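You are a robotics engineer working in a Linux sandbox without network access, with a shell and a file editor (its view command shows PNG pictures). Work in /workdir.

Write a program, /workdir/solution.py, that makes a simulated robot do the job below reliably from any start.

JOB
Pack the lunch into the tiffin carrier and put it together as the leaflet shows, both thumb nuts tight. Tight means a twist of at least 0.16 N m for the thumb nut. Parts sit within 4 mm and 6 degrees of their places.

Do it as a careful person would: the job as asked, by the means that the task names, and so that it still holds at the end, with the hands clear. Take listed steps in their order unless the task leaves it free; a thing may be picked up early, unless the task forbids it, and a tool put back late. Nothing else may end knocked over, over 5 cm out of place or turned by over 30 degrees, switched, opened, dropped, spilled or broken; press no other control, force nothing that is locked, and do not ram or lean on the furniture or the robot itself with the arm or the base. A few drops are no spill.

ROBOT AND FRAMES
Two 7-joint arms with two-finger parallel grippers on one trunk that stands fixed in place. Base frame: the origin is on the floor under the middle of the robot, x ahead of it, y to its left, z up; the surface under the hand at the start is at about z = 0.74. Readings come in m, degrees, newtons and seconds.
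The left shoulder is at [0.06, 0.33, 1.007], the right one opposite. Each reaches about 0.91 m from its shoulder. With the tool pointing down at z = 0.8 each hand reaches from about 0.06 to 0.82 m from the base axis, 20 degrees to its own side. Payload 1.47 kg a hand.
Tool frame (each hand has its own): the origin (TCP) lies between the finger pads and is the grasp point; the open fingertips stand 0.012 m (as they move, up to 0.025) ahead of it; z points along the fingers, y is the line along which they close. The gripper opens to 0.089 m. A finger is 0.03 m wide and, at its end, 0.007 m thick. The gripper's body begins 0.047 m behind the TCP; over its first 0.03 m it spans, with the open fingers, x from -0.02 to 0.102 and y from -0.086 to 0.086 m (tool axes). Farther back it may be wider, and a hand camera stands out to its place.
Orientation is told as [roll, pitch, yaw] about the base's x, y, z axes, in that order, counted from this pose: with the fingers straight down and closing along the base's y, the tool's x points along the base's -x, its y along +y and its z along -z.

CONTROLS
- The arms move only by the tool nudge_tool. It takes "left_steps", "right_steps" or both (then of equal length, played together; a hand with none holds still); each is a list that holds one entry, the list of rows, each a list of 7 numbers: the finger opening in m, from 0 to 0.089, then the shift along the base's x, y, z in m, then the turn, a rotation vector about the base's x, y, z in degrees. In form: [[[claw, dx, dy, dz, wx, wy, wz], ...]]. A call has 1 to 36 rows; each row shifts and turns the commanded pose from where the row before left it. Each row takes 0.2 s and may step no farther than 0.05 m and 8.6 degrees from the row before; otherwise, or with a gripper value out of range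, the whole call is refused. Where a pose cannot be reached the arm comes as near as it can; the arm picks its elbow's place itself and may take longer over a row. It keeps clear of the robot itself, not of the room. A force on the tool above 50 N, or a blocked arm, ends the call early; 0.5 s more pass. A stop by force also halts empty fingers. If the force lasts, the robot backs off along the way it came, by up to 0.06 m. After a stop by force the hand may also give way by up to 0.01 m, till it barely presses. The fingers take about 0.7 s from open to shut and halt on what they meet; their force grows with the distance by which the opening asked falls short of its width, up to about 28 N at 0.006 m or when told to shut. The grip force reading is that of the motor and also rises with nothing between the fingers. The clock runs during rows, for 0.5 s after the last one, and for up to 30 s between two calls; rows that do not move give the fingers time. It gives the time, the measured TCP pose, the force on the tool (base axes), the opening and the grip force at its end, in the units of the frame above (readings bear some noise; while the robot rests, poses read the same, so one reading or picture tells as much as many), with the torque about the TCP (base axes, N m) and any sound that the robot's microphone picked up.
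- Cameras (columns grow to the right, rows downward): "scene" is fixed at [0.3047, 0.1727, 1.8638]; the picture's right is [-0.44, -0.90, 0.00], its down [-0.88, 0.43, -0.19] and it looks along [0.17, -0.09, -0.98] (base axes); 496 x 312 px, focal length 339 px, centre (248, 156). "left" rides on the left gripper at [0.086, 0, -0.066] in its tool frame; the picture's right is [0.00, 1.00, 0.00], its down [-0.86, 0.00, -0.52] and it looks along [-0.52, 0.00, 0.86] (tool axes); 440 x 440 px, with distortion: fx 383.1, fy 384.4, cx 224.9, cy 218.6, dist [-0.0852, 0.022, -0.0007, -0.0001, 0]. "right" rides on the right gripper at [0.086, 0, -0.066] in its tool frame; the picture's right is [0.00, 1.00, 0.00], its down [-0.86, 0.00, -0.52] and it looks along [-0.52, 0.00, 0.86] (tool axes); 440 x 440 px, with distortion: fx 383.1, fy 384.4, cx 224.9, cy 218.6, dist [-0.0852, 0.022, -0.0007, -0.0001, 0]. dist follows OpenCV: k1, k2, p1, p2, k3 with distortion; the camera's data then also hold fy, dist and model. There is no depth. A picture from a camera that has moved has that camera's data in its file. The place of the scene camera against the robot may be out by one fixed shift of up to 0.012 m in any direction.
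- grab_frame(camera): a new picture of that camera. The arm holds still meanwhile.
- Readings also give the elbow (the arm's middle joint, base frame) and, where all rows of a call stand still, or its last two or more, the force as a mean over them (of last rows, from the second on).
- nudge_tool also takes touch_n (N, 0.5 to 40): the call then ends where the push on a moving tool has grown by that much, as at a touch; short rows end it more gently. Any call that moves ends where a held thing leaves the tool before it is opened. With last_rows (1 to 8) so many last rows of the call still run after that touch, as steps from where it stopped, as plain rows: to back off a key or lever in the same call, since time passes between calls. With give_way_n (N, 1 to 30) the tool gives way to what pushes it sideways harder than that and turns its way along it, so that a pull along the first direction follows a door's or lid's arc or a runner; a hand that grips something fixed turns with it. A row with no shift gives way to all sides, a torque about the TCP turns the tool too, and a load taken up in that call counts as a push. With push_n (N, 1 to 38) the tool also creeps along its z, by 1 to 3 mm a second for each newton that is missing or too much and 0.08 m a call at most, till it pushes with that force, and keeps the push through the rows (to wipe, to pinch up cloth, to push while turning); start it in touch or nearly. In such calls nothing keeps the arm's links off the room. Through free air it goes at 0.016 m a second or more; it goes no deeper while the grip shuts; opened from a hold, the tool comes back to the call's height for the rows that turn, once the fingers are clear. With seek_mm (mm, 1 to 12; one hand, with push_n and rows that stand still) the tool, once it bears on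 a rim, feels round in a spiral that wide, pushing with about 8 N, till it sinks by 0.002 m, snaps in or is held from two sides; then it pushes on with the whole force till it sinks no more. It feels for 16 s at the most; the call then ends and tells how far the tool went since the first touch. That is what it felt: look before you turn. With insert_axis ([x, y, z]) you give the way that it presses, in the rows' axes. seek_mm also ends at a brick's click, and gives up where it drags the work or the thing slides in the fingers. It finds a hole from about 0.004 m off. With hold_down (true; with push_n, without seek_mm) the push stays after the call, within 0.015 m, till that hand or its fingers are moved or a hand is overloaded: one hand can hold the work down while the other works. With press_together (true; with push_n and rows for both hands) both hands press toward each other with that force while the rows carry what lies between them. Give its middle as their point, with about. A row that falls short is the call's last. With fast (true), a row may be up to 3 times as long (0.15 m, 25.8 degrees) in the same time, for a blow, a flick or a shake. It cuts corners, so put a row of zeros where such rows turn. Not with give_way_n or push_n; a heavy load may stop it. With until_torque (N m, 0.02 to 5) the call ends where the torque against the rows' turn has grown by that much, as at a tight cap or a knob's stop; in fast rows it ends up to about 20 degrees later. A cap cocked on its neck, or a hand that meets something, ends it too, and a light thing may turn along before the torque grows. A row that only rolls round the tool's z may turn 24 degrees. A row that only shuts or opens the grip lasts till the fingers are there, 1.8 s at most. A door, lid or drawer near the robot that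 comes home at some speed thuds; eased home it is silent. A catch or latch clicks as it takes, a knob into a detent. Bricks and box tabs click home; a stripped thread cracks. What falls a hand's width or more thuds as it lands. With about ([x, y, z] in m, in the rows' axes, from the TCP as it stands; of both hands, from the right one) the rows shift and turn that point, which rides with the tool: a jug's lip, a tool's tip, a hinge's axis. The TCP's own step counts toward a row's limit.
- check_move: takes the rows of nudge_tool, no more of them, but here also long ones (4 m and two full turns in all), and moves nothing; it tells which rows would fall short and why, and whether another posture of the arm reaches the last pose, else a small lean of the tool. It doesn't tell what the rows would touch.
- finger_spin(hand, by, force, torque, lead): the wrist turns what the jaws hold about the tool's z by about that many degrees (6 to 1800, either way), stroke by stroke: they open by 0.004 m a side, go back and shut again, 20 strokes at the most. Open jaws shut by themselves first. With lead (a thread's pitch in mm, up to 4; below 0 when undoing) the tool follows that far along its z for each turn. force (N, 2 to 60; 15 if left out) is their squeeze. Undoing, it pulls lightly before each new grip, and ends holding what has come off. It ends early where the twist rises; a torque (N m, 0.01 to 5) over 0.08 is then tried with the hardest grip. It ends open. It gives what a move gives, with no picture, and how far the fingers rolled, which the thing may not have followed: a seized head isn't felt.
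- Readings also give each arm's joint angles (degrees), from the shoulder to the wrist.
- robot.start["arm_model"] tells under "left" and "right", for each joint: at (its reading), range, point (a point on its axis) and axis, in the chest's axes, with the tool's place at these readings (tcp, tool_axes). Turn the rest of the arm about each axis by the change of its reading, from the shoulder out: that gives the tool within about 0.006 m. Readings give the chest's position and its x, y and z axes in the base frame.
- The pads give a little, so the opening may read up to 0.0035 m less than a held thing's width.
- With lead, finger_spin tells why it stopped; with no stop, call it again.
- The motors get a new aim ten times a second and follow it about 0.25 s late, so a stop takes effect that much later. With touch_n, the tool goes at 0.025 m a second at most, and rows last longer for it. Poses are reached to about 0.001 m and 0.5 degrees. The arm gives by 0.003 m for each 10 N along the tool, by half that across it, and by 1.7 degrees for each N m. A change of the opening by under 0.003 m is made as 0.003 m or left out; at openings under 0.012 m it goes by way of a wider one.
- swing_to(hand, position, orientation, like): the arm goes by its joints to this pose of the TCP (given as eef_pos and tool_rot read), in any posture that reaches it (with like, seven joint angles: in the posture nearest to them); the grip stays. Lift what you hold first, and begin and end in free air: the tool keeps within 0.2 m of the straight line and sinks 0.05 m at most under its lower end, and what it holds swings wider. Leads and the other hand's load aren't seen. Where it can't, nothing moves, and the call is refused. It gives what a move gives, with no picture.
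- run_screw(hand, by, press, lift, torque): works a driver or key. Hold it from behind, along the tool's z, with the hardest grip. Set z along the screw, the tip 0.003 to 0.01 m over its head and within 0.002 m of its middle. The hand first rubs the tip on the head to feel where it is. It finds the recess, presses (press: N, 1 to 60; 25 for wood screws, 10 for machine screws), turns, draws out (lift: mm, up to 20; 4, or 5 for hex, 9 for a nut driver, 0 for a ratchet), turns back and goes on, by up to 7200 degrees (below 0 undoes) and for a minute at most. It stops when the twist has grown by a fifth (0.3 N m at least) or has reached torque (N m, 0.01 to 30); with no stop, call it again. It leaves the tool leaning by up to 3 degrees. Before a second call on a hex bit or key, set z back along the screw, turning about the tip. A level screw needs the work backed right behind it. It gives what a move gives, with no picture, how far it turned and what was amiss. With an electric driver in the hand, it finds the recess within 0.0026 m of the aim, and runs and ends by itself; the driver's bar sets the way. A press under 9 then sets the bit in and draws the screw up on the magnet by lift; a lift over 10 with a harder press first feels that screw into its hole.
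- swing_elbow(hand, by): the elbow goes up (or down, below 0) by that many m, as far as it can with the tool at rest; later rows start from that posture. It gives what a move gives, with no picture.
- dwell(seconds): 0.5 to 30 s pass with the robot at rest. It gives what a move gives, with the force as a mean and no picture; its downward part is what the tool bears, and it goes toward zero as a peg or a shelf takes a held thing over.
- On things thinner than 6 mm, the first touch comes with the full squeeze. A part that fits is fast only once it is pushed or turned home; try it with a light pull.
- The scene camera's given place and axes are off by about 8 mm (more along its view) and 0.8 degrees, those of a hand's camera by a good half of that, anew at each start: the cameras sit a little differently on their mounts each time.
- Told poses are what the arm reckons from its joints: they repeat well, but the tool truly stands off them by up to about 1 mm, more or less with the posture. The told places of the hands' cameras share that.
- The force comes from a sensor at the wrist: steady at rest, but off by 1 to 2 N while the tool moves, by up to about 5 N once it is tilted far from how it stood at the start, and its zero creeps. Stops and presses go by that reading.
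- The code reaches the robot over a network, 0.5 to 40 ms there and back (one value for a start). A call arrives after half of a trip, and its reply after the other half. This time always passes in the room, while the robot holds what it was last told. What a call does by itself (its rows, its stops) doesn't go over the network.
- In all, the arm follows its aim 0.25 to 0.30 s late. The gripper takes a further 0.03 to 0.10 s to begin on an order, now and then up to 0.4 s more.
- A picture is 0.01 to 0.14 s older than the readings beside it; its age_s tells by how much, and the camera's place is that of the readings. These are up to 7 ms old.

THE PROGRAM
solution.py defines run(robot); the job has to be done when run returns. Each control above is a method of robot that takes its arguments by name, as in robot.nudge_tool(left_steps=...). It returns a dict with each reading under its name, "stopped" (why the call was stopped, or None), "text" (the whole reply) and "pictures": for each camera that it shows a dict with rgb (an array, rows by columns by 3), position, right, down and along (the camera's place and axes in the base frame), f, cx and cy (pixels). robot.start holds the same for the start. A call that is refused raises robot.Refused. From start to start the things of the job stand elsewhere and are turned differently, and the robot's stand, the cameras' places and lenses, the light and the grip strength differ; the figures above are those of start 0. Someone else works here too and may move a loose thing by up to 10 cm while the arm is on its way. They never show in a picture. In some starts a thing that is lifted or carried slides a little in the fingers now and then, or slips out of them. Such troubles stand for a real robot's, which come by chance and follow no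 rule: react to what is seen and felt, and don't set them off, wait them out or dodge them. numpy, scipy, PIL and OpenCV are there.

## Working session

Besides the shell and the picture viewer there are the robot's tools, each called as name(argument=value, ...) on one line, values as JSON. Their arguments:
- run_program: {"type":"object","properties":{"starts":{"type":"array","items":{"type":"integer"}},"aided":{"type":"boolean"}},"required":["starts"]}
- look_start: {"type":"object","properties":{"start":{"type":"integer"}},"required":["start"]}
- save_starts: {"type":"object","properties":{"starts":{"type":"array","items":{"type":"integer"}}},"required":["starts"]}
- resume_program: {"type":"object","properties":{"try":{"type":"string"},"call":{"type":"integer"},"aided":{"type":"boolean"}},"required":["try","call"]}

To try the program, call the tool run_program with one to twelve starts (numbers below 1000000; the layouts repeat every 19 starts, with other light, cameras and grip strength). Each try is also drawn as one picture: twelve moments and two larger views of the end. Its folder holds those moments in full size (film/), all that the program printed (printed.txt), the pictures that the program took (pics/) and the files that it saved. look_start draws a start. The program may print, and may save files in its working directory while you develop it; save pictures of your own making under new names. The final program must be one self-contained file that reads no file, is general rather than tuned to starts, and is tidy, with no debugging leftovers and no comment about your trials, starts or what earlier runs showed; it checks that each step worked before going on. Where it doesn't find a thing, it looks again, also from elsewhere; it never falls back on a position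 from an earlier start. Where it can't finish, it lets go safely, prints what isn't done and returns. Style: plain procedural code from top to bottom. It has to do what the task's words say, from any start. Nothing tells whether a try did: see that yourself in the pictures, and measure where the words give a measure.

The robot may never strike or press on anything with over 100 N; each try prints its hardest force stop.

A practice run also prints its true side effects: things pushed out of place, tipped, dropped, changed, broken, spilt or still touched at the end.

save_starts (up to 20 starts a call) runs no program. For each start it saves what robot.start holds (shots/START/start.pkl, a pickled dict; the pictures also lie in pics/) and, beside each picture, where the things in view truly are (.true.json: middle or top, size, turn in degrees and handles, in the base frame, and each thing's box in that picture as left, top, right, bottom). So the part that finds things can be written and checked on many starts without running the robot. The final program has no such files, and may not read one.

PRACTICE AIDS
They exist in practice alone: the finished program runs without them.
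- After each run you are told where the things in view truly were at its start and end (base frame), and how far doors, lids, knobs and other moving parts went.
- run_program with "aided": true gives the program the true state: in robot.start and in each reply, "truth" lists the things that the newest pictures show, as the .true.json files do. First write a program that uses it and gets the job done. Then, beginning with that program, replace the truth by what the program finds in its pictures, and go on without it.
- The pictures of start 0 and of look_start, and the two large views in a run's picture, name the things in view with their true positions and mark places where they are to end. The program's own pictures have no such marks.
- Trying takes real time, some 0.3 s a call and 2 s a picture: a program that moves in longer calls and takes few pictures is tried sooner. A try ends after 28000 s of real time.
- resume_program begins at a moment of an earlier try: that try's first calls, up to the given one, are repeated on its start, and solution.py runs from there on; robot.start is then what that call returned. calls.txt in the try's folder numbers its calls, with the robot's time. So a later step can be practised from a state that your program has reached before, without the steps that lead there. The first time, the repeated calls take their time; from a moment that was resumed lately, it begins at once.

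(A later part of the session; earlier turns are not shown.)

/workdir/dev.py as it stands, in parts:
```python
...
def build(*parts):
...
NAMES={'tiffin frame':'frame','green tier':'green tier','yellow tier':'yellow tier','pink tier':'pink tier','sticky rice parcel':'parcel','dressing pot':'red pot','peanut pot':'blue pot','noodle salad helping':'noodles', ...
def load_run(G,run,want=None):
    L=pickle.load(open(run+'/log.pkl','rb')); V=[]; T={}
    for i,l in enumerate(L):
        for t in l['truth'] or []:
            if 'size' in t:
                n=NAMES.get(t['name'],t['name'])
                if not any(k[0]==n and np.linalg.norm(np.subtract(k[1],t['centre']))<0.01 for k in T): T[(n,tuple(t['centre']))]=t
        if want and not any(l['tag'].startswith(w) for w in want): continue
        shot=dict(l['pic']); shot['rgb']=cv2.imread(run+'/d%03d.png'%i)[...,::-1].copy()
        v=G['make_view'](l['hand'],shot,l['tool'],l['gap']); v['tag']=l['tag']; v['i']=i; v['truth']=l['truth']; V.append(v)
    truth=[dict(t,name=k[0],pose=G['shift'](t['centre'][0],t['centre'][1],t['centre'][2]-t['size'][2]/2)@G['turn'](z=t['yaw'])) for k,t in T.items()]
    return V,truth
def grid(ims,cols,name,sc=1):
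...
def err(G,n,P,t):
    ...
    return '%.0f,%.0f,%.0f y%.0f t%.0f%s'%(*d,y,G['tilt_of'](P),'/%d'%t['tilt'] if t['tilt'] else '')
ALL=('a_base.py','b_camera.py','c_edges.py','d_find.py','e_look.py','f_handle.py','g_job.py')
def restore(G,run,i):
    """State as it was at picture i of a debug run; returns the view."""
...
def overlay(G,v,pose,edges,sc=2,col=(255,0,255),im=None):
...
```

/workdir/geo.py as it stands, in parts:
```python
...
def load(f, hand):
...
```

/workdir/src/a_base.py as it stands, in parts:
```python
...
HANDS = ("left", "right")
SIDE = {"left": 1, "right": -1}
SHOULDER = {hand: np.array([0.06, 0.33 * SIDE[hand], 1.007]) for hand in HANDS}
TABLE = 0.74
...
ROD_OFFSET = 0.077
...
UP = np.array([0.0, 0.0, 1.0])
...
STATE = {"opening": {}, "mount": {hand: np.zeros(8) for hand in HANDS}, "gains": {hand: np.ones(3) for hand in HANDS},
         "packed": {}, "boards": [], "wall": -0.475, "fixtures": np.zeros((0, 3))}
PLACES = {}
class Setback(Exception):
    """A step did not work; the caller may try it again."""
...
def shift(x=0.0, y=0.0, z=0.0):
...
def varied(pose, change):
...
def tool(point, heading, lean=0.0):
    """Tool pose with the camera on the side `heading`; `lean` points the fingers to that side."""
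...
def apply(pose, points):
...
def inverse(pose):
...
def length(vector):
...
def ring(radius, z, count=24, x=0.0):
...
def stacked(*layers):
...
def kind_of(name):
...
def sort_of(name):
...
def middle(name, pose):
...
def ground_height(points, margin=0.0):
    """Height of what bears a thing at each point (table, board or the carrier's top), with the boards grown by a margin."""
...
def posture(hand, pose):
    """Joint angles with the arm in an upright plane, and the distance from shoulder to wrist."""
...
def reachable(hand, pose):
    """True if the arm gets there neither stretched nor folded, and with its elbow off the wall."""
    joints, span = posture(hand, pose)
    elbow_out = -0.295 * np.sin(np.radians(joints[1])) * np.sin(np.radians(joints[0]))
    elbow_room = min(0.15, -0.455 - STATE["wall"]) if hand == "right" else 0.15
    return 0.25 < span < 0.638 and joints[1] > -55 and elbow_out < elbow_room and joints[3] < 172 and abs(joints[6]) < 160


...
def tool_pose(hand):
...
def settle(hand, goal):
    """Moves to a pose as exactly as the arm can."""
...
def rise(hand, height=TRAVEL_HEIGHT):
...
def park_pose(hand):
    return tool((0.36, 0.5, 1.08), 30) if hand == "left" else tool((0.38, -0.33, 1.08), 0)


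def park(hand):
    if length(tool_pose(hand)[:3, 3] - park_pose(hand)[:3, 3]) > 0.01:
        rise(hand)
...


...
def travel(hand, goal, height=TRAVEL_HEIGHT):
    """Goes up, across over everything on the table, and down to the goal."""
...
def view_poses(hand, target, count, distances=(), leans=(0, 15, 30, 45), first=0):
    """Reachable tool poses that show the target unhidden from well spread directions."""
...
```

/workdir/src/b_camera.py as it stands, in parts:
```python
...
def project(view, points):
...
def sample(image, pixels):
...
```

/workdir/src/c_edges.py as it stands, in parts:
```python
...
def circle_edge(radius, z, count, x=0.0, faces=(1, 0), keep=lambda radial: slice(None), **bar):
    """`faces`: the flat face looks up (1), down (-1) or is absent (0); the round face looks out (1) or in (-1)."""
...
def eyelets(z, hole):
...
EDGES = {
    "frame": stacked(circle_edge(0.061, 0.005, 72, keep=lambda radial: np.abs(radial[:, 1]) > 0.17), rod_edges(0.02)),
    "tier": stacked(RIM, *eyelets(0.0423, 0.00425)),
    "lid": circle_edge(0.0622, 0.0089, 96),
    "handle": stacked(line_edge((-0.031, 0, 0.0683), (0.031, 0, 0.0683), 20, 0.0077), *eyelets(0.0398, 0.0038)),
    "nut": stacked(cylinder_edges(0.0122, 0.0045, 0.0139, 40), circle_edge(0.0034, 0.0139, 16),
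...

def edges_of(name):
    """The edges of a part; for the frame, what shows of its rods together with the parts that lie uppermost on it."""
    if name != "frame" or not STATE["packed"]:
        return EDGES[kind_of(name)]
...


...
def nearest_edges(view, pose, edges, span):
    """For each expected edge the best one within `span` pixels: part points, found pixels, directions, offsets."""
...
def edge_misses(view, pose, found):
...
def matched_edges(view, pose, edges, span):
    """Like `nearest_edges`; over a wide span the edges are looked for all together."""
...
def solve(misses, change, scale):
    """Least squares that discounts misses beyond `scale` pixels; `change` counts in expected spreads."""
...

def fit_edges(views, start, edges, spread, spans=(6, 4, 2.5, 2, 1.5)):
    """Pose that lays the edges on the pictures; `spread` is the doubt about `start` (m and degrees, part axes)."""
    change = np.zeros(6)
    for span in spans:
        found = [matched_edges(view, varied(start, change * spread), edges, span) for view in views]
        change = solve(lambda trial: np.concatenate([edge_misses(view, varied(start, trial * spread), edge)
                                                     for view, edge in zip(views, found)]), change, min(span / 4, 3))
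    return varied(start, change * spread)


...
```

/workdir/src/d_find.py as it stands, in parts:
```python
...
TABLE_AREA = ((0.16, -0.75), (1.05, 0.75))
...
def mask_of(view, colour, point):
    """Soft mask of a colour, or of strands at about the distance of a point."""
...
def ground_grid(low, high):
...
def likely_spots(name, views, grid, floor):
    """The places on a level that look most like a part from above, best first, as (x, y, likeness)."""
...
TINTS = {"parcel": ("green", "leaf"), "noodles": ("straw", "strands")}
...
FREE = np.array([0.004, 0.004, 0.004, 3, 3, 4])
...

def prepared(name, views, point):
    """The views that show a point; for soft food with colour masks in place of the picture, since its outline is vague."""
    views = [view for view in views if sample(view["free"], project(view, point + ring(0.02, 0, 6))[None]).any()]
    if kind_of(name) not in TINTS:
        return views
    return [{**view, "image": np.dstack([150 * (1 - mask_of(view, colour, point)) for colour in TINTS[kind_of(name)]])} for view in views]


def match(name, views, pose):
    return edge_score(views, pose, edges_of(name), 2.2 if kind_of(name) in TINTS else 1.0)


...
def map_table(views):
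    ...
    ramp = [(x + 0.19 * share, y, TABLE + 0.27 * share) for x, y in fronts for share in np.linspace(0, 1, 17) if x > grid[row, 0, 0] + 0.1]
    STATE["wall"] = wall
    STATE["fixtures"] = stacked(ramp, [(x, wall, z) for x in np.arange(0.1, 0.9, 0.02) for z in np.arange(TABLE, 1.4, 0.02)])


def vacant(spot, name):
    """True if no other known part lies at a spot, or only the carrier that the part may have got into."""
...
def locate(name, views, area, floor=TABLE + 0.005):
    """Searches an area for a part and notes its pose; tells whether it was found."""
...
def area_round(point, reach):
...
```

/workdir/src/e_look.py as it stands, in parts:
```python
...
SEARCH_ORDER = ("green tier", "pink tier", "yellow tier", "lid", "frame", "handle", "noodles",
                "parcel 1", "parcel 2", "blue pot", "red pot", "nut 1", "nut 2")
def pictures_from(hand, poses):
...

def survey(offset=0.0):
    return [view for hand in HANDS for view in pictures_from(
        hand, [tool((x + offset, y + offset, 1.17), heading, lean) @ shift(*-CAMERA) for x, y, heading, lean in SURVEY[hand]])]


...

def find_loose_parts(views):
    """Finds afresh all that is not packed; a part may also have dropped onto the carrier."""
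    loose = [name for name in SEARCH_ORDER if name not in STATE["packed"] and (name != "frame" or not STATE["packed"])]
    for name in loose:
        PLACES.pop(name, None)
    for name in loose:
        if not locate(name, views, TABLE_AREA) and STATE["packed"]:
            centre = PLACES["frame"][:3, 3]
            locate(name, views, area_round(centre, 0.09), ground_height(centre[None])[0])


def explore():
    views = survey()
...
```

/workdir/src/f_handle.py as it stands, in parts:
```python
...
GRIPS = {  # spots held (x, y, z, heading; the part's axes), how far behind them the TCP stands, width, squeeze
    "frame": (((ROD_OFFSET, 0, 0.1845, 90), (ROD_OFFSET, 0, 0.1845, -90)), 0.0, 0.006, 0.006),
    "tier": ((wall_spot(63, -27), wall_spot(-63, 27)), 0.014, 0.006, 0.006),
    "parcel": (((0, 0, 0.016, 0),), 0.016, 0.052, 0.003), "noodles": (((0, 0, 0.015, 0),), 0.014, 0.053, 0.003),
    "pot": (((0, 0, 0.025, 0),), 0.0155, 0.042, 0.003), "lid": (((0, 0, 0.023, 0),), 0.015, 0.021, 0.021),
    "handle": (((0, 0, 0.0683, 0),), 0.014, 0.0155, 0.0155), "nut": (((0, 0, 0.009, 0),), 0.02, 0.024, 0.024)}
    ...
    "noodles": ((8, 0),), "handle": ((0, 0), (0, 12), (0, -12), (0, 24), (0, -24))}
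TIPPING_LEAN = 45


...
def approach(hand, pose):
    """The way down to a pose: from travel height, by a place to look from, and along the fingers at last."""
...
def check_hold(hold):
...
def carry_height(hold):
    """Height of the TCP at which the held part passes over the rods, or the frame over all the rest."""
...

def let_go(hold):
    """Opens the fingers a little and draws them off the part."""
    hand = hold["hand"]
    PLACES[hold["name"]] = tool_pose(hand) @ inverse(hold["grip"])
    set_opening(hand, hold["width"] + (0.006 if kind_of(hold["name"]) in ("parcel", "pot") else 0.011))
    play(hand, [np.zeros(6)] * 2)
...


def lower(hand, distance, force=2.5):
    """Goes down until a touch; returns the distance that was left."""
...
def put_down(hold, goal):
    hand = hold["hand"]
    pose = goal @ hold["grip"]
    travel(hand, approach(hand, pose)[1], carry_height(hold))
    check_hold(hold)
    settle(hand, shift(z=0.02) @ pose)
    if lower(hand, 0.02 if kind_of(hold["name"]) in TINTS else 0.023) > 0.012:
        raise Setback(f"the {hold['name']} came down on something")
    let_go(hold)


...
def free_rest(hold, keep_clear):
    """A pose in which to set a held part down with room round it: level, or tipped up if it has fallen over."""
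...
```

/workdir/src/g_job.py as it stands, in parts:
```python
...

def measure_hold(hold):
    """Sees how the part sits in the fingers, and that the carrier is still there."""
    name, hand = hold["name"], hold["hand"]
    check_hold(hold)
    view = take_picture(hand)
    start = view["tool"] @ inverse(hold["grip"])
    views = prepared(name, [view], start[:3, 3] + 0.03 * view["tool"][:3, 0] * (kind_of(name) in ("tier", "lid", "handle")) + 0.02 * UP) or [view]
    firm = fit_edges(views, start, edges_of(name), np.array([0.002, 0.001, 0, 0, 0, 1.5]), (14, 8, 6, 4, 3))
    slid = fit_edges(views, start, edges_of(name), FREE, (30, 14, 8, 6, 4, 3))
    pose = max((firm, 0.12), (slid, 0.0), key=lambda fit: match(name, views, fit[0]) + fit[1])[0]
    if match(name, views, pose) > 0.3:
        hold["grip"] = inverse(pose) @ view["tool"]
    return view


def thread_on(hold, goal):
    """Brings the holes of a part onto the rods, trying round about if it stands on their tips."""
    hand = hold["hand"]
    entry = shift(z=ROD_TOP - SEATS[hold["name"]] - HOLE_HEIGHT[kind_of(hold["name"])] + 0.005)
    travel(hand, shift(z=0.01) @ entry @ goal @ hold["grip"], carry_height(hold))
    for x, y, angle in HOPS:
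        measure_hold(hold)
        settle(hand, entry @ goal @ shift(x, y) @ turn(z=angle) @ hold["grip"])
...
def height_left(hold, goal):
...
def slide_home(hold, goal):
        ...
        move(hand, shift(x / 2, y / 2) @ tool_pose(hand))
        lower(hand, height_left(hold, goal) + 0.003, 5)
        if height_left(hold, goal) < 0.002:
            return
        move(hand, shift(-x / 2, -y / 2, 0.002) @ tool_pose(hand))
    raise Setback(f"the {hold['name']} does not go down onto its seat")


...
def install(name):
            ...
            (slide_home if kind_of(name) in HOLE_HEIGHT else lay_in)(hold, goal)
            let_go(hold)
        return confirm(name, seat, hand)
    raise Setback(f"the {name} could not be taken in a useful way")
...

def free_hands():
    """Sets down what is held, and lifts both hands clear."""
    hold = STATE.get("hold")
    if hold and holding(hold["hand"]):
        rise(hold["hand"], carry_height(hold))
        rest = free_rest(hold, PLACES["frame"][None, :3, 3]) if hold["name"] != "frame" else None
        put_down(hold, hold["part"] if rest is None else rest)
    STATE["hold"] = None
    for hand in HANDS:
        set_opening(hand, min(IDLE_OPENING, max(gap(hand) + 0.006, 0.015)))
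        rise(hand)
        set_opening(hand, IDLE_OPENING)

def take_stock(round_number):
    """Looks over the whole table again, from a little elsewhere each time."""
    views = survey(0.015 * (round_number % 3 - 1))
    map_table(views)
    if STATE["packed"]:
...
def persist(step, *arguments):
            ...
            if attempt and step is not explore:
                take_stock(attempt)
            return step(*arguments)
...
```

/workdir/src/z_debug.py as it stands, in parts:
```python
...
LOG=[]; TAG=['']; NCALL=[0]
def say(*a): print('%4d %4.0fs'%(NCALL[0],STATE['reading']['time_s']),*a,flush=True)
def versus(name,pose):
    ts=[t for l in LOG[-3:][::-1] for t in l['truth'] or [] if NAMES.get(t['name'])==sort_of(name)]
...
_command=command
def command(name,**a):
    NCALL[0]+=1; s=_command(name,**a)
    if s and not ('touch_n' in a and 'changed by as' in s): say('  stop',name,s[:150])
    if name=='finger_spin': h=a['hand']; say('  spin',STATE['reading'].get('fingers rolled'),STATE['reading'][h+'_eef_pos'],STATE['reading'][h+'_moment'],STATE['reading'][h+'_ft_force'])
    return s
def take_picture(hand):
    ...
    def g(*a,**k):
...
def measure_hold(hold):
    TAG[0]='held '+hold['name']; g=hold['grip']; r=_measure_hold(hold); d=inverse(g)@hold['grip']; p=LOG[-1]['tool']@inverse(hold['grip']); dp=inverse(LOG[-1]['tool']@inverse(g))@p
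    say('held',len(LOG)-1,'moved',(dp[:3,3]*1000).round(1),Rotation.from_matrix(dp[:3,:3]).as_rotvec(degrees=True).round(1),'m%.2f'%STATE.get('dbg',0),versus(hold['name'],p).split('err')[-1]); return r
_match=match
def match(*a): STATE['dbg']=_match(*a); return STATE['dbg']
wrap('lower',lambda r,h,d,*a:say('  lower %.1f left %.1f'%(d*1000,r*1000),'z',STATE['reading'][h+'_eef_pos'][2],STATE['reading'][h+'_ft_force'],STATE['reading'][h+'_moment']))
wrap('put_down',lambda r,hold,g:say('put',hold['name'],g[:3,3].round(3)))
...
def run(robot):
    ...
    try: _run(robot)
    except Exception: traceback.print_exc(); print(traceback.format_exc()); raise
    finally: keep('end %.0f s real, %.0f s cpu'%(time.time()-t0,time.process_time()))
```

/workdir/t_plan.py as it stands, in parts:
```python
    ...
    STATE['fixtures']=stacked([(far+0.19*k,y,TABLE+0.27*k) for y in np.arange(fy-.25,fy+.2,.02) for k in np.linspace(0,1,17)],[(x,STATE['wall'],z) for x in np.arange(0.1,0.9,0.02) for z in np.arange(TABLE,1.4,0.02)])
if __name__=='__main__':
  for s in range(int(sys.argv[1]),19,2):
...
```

View /workdir/v/a.png

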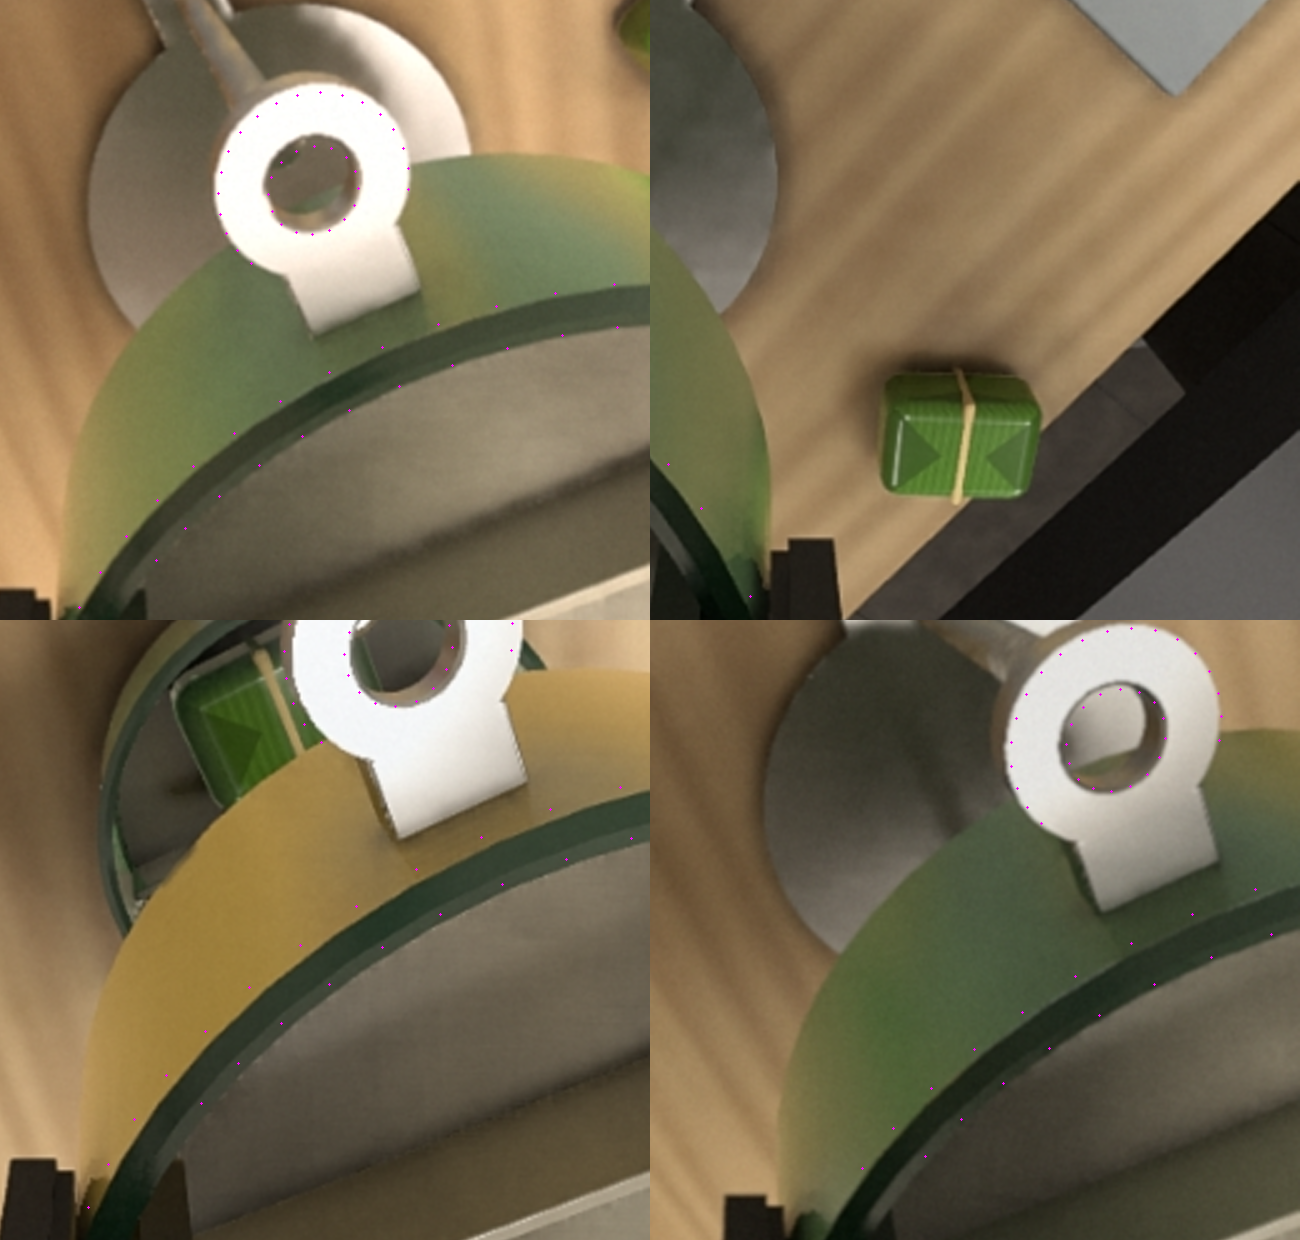

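```bash
cd /workdir && cat > t1.py <<'E'
from dev import *
G=build(*ALL); globals().update(G); np.set_printoptions(precision=2,suppress=True,linewidth=160)
D=[]
for run,i,z in (('runs/015_start0',39,0.8044),('runs/015_start3',35,0.8031),('runs/015_start3',55,0.8040),('runs/015_start3',85,0.8039),('runs/015_start14',55,0.8036),('runs/015_start14',35,0.8091)):
    v=restore(G,run,i); h=STATE['hold']; st=v['tool']@inverse(h['grip']); print(h['grip'][2,3]+0.745,z)
    D.append((v,shift(z=h['grip'][2,3]+0.745-z)@st))
def model(p):
    e=[circle_edge(p[0]/1e3,p[1]/1e3,144,tube=p[2]/1e3,dark=True)]
    for side in (1,-1):
        e+=[circle_edge(p[3]/1e3,p[5]/1e3,24,side*ROD_OFFSET),circle_edge(p[4]/1e3,p[5]/1e3,40,side*ROD_OFFSET,keep=lambda radial: side*radial[:,0]>-0.5)]
    e.append(circle_edge(p[6]/1e3,p[7]/1e3,144,faces=(0,1)))
    return stacked(*e)
p0=np.array([61,50.6,1.7,4.25,9,42.3,60.5,3]); ps=np.array([1,1,.5,.3,.3,.5,2,3])
S=np.array([.0005,.0005,.0003,.5,.5,1.])
def pose(k,x): return varied(D[k][1]@shift(z=.045),x[8+6*k:14+6*k]*S)@shift(z=-.045)
x=np.zeros(8+6*len(D))
def vis(v,P,e):
    toward=apply(inverse(P),v['camera'][:3,3])-e[:,:3]; toward/=length(toward)[:,None]; sw=np.cross(e[:,3:6],toward); return e[:,:3]+e[:,12:13]*sw/length(sw)[:,None]
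for span in (9,9,6,4,3,3):
    F=[]
    for k,(v,_) in enumerate(D):
        e=model(p0+ps*x[:8]); f=nearest_edges(v,pose(k,x),e,span); idx=[np.argmin(length(vis(v,pose(k,x),e)-q)) for q in f[0]]; F.append((np.array(idx),f))
    def mis(x):
        e=model(p0+ps*x[:8]); return np.concatenate([np.nan_to_num(((project(D[k][0],apply(pose(k,x),vis(D[k][0],pose(k,x),e)[idx]))-f[1])*f[2]).sum(1)) for k,(idx,f) in enumerate(F)])
    x=solve(mis,x,span/4); print(span,p0+ps*x[:8],np.median(np.abs(mis(x))))
print(x[8:].reshape(-1,6)*S*[1e3,1e3,1e3,1,1,1])
grid([overlay(G,D[k][0],pose(k,x),model(p0+ps*x[:8]),1.5)[:480] for k in (0,1,3,5)],2,'a')
E
python t1.py
```

```text
0.8044 0.8044
0.8031 0.8031
0.8042 0.804
0.804 0.8039
0.8035 0.8036
0.8042 0.8091
9 [60.35 51.82  1.81  4.56  9.04 43.22 62.45  5.06] 0.28687154916049074
9 [60.56 51.85  1.78  4.62  9.1  42.64 62.41  4.74] 0.24177948541340852
6 [60.48 52.06  1.8   4.6   9.04 43.23 62.38  4.87] 0.19285255621428754
4 [60.58 51.98  1.81  4.63  9.07 42.85 62.33  4.66] 0.13246204261785038
3 [60.58 51.99  1.81  4.62  9.06 42.92 62.29  4.65] 0.11822471381082897
3 [60.57 51.99  1.81  4.62  9.06 42.93 62.29  4.66] 0.11349329033351561
[[ 0.94 -0.05  0.54  0.11  0.3  -0.05]
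 [ 0.47  0.4   0.21  0.18  0.26 -0.07]
 [ 1.1   0.45 -0.3  -0.41  0.51 -0.58]
 [ 0.11 -0.26 -0.05  0.25  0.26 -0.32]
 [ 0.46  0.33  0.18  0.4   0.23 -0.03]
 [-0.68 -0.07 -0.22  0.58 -0.22 -0.11]]
```

View /workdir/v/a.png

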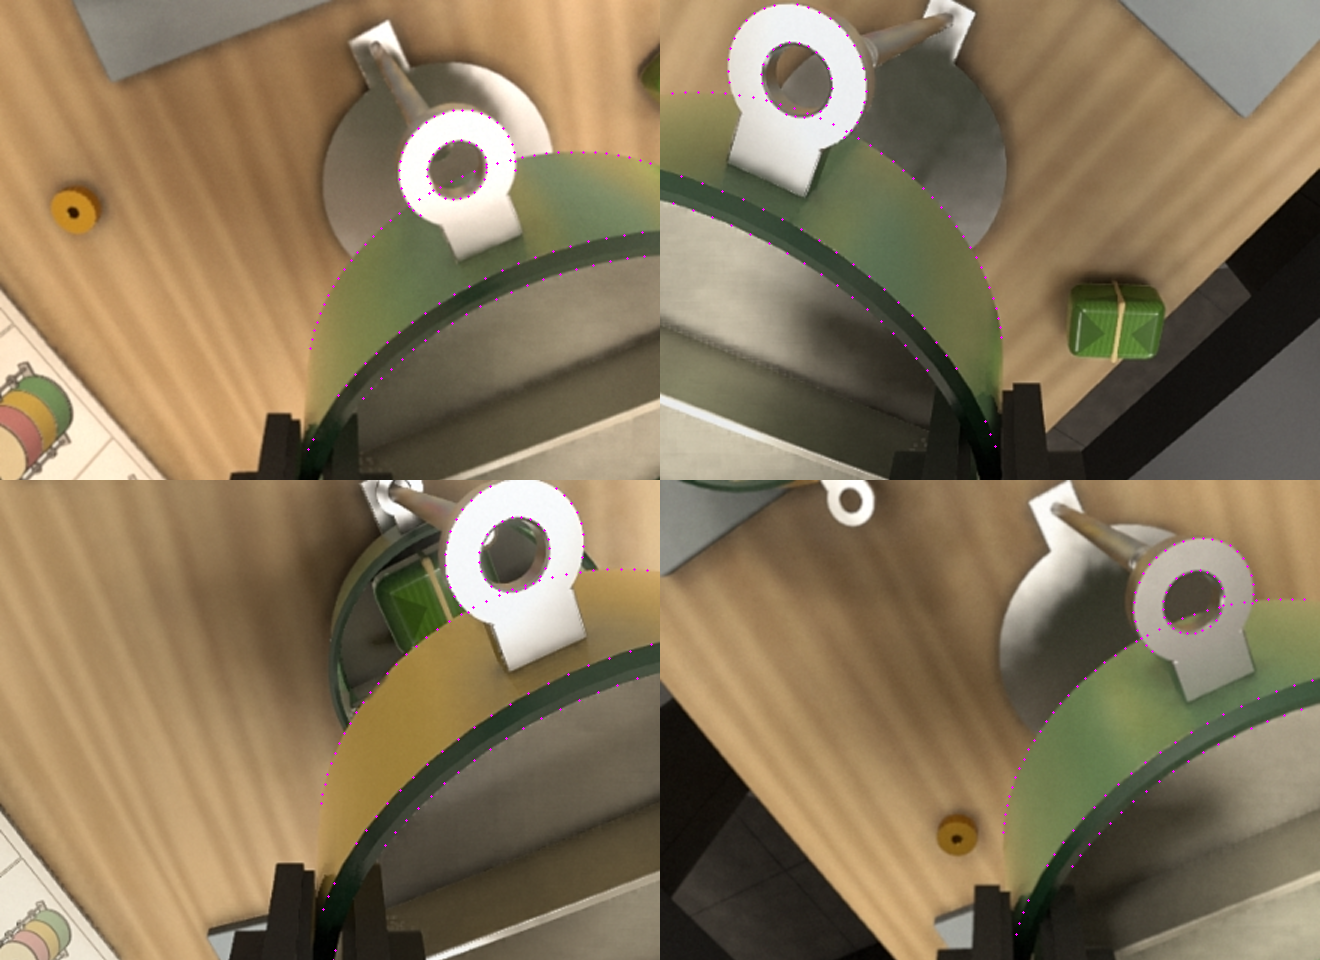

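```bash
cd /workdir && cat > ed.py <<'E'
def rep(path,*pairs):
    p='/workdir/src/'+path; s=open(p).read()
    for a,b in zip(pairs[::2],pairs[1::2]):
        assert s.count(a)==1,(s.count(a),a)
        s=s.replace(a,b)
    open(p,'w').write(s)
E
python - <<'E'
from ed import rep
rep('a_base.py',
'''SHOULDER = {hand''','''ACROSS = {"left": 0.17, "right": 0.28}  # how far a hand may cross to the side of the other one, which is parked there
SHOULDER = {hand''',
'''    """True if the arm gets there neither stretched nor folded, and with its elbow off the wall."""
    joints, span = posture(hand, pose)
''','''    """True if the arm gets there neither stretched nor folded, clear of the other arm and with its elbow off the wall."""
    if (SIDE[hand] * apply(pose, np.array([(0, 0, 0), (0.05, 0, -0.07), (0, 0, -0.25)]))[:, 1]).min() < -ACROSS[hand]:
        return False
    joints, span = posture(hand, pose)
''',
'''tool((0.38, -0.33, 1.08), 0)''','''tool((0.33, max(STATE["wall"] + 0.125, -0.43), 1.12), 0)''',
'''    if length(tool_pose(hand)[:3, 3] - park_pose(hand)[:3, 3]) > 0.01:''','''    if length(tool_pose(hand)[:3, 3] - park_pose(hand)[:3, 3]) > 0.015:''')
rep('c_edges.py',
'''def fit_edges(views, start, edges, spread, spans=(6, 4, 2.5, 2, 1.5)):
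    """Pose that lays the edges on the pictures; `spread` is the doubt about `start` (m and degrees, part axes)."""
    change = np.zeros(6)
    for span in spans:
        found = [matched_edges(view, varied(start, change * spread), edges, span) for view in views]
        change = solve(lambda trial: np.concatenate([edge_misses(view, varied(start, trial * spread), edge)
                                                     for view, edge in zip(views, found)]), change, min(span / 4, 3))
    return varied(start, change * spread)
''','''def fit_edges(views, start, edges, spread, spans, axes=np.eye(4)):
    """Pose that lays the edges on the pictures; `spread` is the doubt about `start` (m and degrees) in `axes` of the part."""
    def posed(trial):
        return varied(start @ axes, trial * spread) @ inverse(axes)
    change = np.zeros(6)
    for span in spans:
        found = [matched_edges(view, posed(change), edges, span) for view in views]
        change = solve(lambda trial: np.concatenate([edge_misses(view, posed(trial), edge) for view, edge in zip(views, found)]),
                       change, min(span / 4, 3))
    return posed(change)
''',
'''

def edges_of(name):''','''HELD_EDGES = {  # what the camera sees of a part that is in its own hand
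    **EDGES,
    "tier": stacked(circle_edge(0.0606, 0.052, 144, tube=0.0018, dark=True), circle_edge(0.0623, 0.0047, 96, faces=(0, 1)), *eyelets(0.0429, 0.0046)),
}


def edges_of(name):''')
rep('d_find.py',
'''    STATE["wall"] = wall
    STATE["fixtures"] = stacked(ramp, [(x, wall, z)''','''    STATE["wall"] = wall = max(wall, min(pose[1, 3] for pose, _ in STATE["boards"]) - 0.38)
    STATE["fixtures"] = stacked(ramp, [(x, wall, z)''',
'''def match(name, views, pose):
    return edge_score(views, pose, edges_of(name), 2.2 if kind_of(name) in TINTS else 1.0)
''','''def match(name, views, pose):
    return edge_score(views, pose, edges_of(name), 2.2 if kind_of(name) in TINTS else 1.0)
''')
rep('e_look.py',
'''def survey(offset=0.0):
    return''','''def survey():
    """Pictures of the whole table, from a little elsewhere each time."""
    offset = 0.015 * ((STATE["surveys"] + 1) % 3 - 1)
    STATE["surveys"] += 1
    return''',
'''    """Finds afresh all that is not packed; a part may also have dropped onto the carrier."""
    loose = [name for name in SEARCH_ORDER if name not in STATE["packed"] and (name != "frame" or not STATE["packed"])]
    for name in loose:
        PLACES.pop(name, None)
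    for name in loose:
        if not locate(name, views, TABLE_AREA) and STATE["packed"]:
            centre = PLACES["frame"][:3, 3]
            locate(name, views, area_round(centre, 0.09), ground_height(centre[None])[0])
''','''    """Finds afresh all that is not packed; a part may also have dropped onto the carrier."""
    loose = [name for name in SEARCH_ORDER if name not in STATE["packed"] and (name != "frame" or not STATE["packed"])]
    last_seen = {name: PLACES.pop(name) for name in loose if name in PLACES}
    for name in loose:
        if not locate(name, views, TABLE_AREA) and STATE["packed"]:
            centre = PLACES["frame"][:3, 3]
            locate(name, views, area_round(centre, 0.09), ground_height(centre[None])[0])
    for name in loose:
        if name not in PLACES and not look_closer(name, views) and name in last_seen:
            PLACES[name] = last_seen[name]
''',
'''def find_loose_parts(views):''','''def look_closer(name, views):
    """Takes near views of the spots that look most like a part; tells whether it was found at one."""
    for x, y, _ in [spot for spot in likely_spots(name, views, ground_grid(*TABLE_AREA), TABLE + 0.005) if vacant(spot, name)][:3]:
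        hand, spot = HANDS[int(y < 0.05)], np.array([x, y, TABLE + 0.02])
        try:
            if locate(name, pictures_from(hand, view_poses(hand, spot, 2)), area_round(spot, 0.08)):
                return True
        except Setback as setback:
            print(f"No near view: {setback}.")
    return False


def find_loose_parts(views):''')
rep('a_base.py','''"packed": {}, "boards": [],''','''"packed": {}, "surveys": 0, "boards": [],''')
rep('g_job.py',
'''def take_stock(round_number):
    """Looks over the whole table again, from a little elsewhere each time."""
    views = survey(0.015 * (round_number % 3 - 1))
''','''def take_stock():
    views = survey()
''','take_stock(attempt)','take_stock()',
'''def measure_hold(hold):
    """Sees how the part sits in the fingers, and that the carrier is still there."""
    name, hand = hold["name"], hold["hand"]
    check_hold(hold)
    view = take_picture(hand)
    start = view["tool"] @ inverse(hold["grip"])
    views = prepared(name, [view], start[:3, 3] + 0.03 * view["tool"][:3, 0] * (kind_of(name) in ("tier", "lid", "handle")) + 0.02 * UP) or [view]
    firm = fit_edges(views, start, edges_of(name), np.array([0.002, 0.001, 0, 0, 0, 1.5]), (14, 8, 6, 4, 3))
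    slid = fit_edges(views, start, edges_of(name), FREE, (30, 14, 8, 6, 4, 3))
    pose = max((firm, 0.12), (slid, 0.0), key=lambda fit: match(name, views, fit[0]) + fit[1])[0]
    if match(name, views, pose) > 0.3:
        hold["grip"] = inverse(pose) @ view["tool"]
    return view


''','',
'''        lower(hand, height_left(hold, goal) + 0.003, 5)
        if height_left(hold, goal) < 0.002:
            return
''','''        lower(hand, height_left(hold, goal) + 0.003, 5)
        if height_left(hold, goal) > 0.0015:
            measure_hold(hold)
        if height_left(hold, goal) < 0.0025:
            return
''',
'''    free_hands()
    for hand in HANDS:
        park(hand)''','''    try:
        free_hands()
        for hand in HANDS:
            park(hand)
    except Setback as setback:
        print(f"The hands are not parked: {setback}.")''',
'''        rise(hold["hand"], carry_height(hold))
        rest = free_rest(hold, PLACES["frame"][None, :3, 3]) if hold["name"] != "frame" else None
        put_down(hold, hold["part"] if rest is None else rest)
''','''        rise(hold["hand"], carry_height(hold))
        rest = free_rest(hold, PLACES["frame"][None, :3, 3]) if hold["name"] != "frame" else None
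        try:
            put_down(hold, hold["part"] if rest is None else rest)
        except Setback:
            lower(hold["hand"], (tool_pose(hold["hand"]) @ inverse(hold["grip"]))[2, 3] - TABLE)
''')
rep('f_handle.py',
'''def let_go(hold):
    """Opens the fingers a little and draws them off the part."""
    hand = hold["hand"]
    PLACES[hold["name"]] = tool_pose(hand) @ inverse(hold["grip"])
''','''def measure_hold(hold):
    """Sees how the part sits in the fingers now, since it may slide there; returns the view."""
    name, kind = hold["name"], kind_of(hold["name"])
    check_hold(hold)
    view = take_picture(hold["hand"])
    start, edges = view["tool"] @ inverse(hold["grip"]), HELD_EDGES[kind]
    views = [masked(name, view, middle(name, start))]
    axes = shift(z=GRIPS[kind][0][0][2])
    axes[:3, :3] = hold["grip"][:3, :3]
    play_in_grip = np.array(PLAY.get(kind, (0.002, 0.0007, 0.002, 0.7, 3, 1)))
    fits = [(fit_edges(views, shift(z=-drop) @ start, edges, play_in_grip, (14, 9, 6, 4, 3), axes), drop) for drop in (0, 0.004, 0.008)]
    score, pose = max(((edge_score(views, pose, edges, tolerance(name)) - 8 * drop, pose) for pose, drop in fits), key=lambda fit: fit[0])
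    if score > 0.3:
        hold["grip"] = inverse(pose) @ view["tool"]
    return view


def let_go(hold, goal):
    """Opens the fingers a little and draws them off the part."""
    hand = hold["hand"]
    PLACES[hold["name"]] = goal
''',
'''TIPPING_LEAN = 45
''','''PLAY = {  # how a held part may shift and turn, in the tool's axes
    "tier": (0.0007, 0.0005, 0.002, 0.7, 1.5, 1.5), "handle": (0.002, 0.0005, 0.002, 1.5, 2, 0.7)}
TIPPING_LEAN = 45
''',
'''    pose = goal @ hold["grip"]
    travel(hand, approach(hand, pose)[1], carry_height(hold))
    check_hold(hold)
    settle(hand, shift(z=0.02) @ pose)
    if lower(hand, 0.02 if kind_of(hold["name"]) in TINTS else 0.023) > 0.012:
        raise Setback(f"the {hold['name']} came down on something")
    let_go(hold)
''','''    travel(hand, approach(hand, goal @ hold["grip"])[1], carry_height(hold))
    if hold["name"] != "frame":
        measure_hold(hold)
    settle(hand, shift(z=0.025) @ goal @ hold["grip"])
    if lower(hand, 0.025 if kind_of(hold["name"]) in TINTS else 0.028) > 0.018:
        raise Setback(f"the {hold['name']} came down on something")
    let_go(hold, goal)
''')
rep('g_job.py','''            let_go(hold)
''','''            let_go(hold, goal)
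''')
rep('d_find.py','''def prepared(name, views, point):
    """The views that show a point; for soft food with colour masks in place of the picture, since its outline is vague."""
    views = [view for view in views if sample(view["free"], project(view, point + ring(0.02, 0, 6))[None]).any()]
    if kind_of(name) not in TINTS:
        return views
    return [{**view, "image": np.dstack([150 * (1 - mask_of(view, colour, point)) for colour in TINTS[kind_of(name)]])} for view in views]


def match(name, views, pose):
    return edge_score(views, pose, edges_of(name), 2.2 if kind_of(name) in TINTS else 1.0)
''','''def masked(name, view, point):
    """For soft food, whose outline is vague, the view with colour masks in place of the picture."""
    if kind_of(name) not in TINTS:
        return view
    return {**view, "image": np.dstack([150 * (1 - mask_of(view, colour, point)) for colour in TINTS[kind_of(name)]])}


def prepared(name, views, point):
    """The views that show a point, ready for fitting a part there."""
    return [masked(name, view, point) for view in views if sample(view["free"], project(view, point + ring(0.02, 0, 6))[None]).any()]


def tolerance(name):
    return 2.2 if kind_of(name) in TINTS else 1.0


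def match(name, views, pose):
    return edge_score(views, pose, edges_of(name), tolerance(name))
''')
rep('z_debug.py',"""def say(*a): print('%4d %4.0fs'%(NCALL[0],STATE['reading']['time_s']),*a,flush=True)
""","""_print=print; OUT=open('dbg.txt','w')
def say(*a): _print('%4d %4.0fs'%(NCALL[0],STATE['reading']['time_s']),*a,file=OUT,flush=True)
def print(*a): say('**',*a); _print(NCALL[0],str(a[0])[:70] if len(a)<2 else ' '.join(a)[:110])
""",
"""_match=match
def match(*a): STATE['dbg']=_match(*a); return STATE['dbg']
""","""_edge_score=edge_score
def edge_score(*a): STATE['dbg']=_edge_score(*a); return STATE['dbg']
""",
"""'m%.2f'%STATE.get('dbg',0),versus(hold['name'],p)""","""'m%.2f'%edge_score([masked(hold['name'],r,middle(hold['name'],p))],p,HELD_EDGES[kind_of(hold['name'])],tolerance(hold['name'])),versus(hold['name'],p)""",
"""    except Exception: traceback.print_exc(); print(traceback.format_exc()); raise
""","""    except Exception: say(traceback.format_exc()); _print(traceback.format_exc()[-300:])
""",
"""    NCALL[0]+=1; s=_command(name,**a)
""","""    NCALL[0]+=1
    try: s=_command(name,**a)
    except Setback: NCALL[0]-=1; say('  refused',name,a); raise
""")
E
cat > t1.py <<'E'
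from dev import *
G=build(*ALL); globals().update(G); np.set_printoptions(precision=1,suppress=True,linewidth=160)
def held(run,i,show=None):
    v=restore(G,run,i); h=STATE['hold']; g=h['grip']; G['take_picture']=lambda hand:v; G['check_hold']=lambda h:None
    measure_hold(h); n=h['name']; p=v['tool']@inverse(h['grip']); d=g@inverse(h['grip']); e=HELD_EDGES[kind_of(n)]; mv=masked(n,v,middle(n,p))
    ts=[t for t in v['truth'] or [] if NAMES.get(t['name'])==sort_of(n)]
    print(run[5:],i,n,d[:3,3]*1e3,Rotation.from_matrix(d[:3,:3]).as_rotvec(degrees=True),'m%.2f'%edge_score([mv],p,e,tolerance(n)),err(G,n,p,min(ts,key=lambda t:length(t['centre']-middle(n,p)))) if ts else '')
    return overlay(G,v,p,e,1.4)
if __name__=='__main__':
  ims=[]
  for run in sorted(glob.glob('runs/015*')):
    for i,l in enumerate(pickle.load(open(run+'/log.pkl','rb'))):
        if l['tag'].startswith('held'): im=held(run,i); ims+=[im]*('tier' not in l['tag'])
  grid(ims,3,'a')
E
python t1.py
```

```text
015_start0 39 green tier [ 0.8 -0.   1.1] [0.1 0.4 0. ] m0.82 -0,-1,1 y-0 t1
015_start14 35 green tier [-0.4  0.3 -5. ] [ 0.6 -0.3 -0.1] m0.82 0,-0,1 y0 t1/1
015_start14 55 green tier [0.4 0.6 0.4] [0.3 0.3 0. ] m0.84 -1,-2,1 y0 t0
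015_start14 56 green tier [-0.6  0.5 -1.6] [-0.1  0.3 -1.1] m0.82 -1,-2,1 y0 t1
015_start3 35 green tier [0.4 0.6 0.5] [ 0.3  0.3 -0.1] m0.77 -0,-1,0 y0 t1
015_start3 55 green tier [0.7 0.1 0.2] [-0.4  0.6 -0.6] m0.80 -0,-1,1 y0 t1/1
015_start3 65 parcel 1 [ 0.5  0.4 -0.1] [0.5 0.2 0.3] m0.74 0,-1,-1 y1 t7/9
015_start3 75 parcel 2 [0.4 0.5 0.3] [ 0.2  0.9 -0.3] m0.61 0,0,1 y-0 t7/7
015_start3 85 yellow tier [-0.  -0.1  0.2] [ 0.2  0.3 -0.3] m0.85 0,-0,0 y-0 t0
015_start3 95 red pot [-3.3  0.  -1.3] [ 0.9  0.6 -0. ] m0.49 -1,3,-1 y0 t1
```

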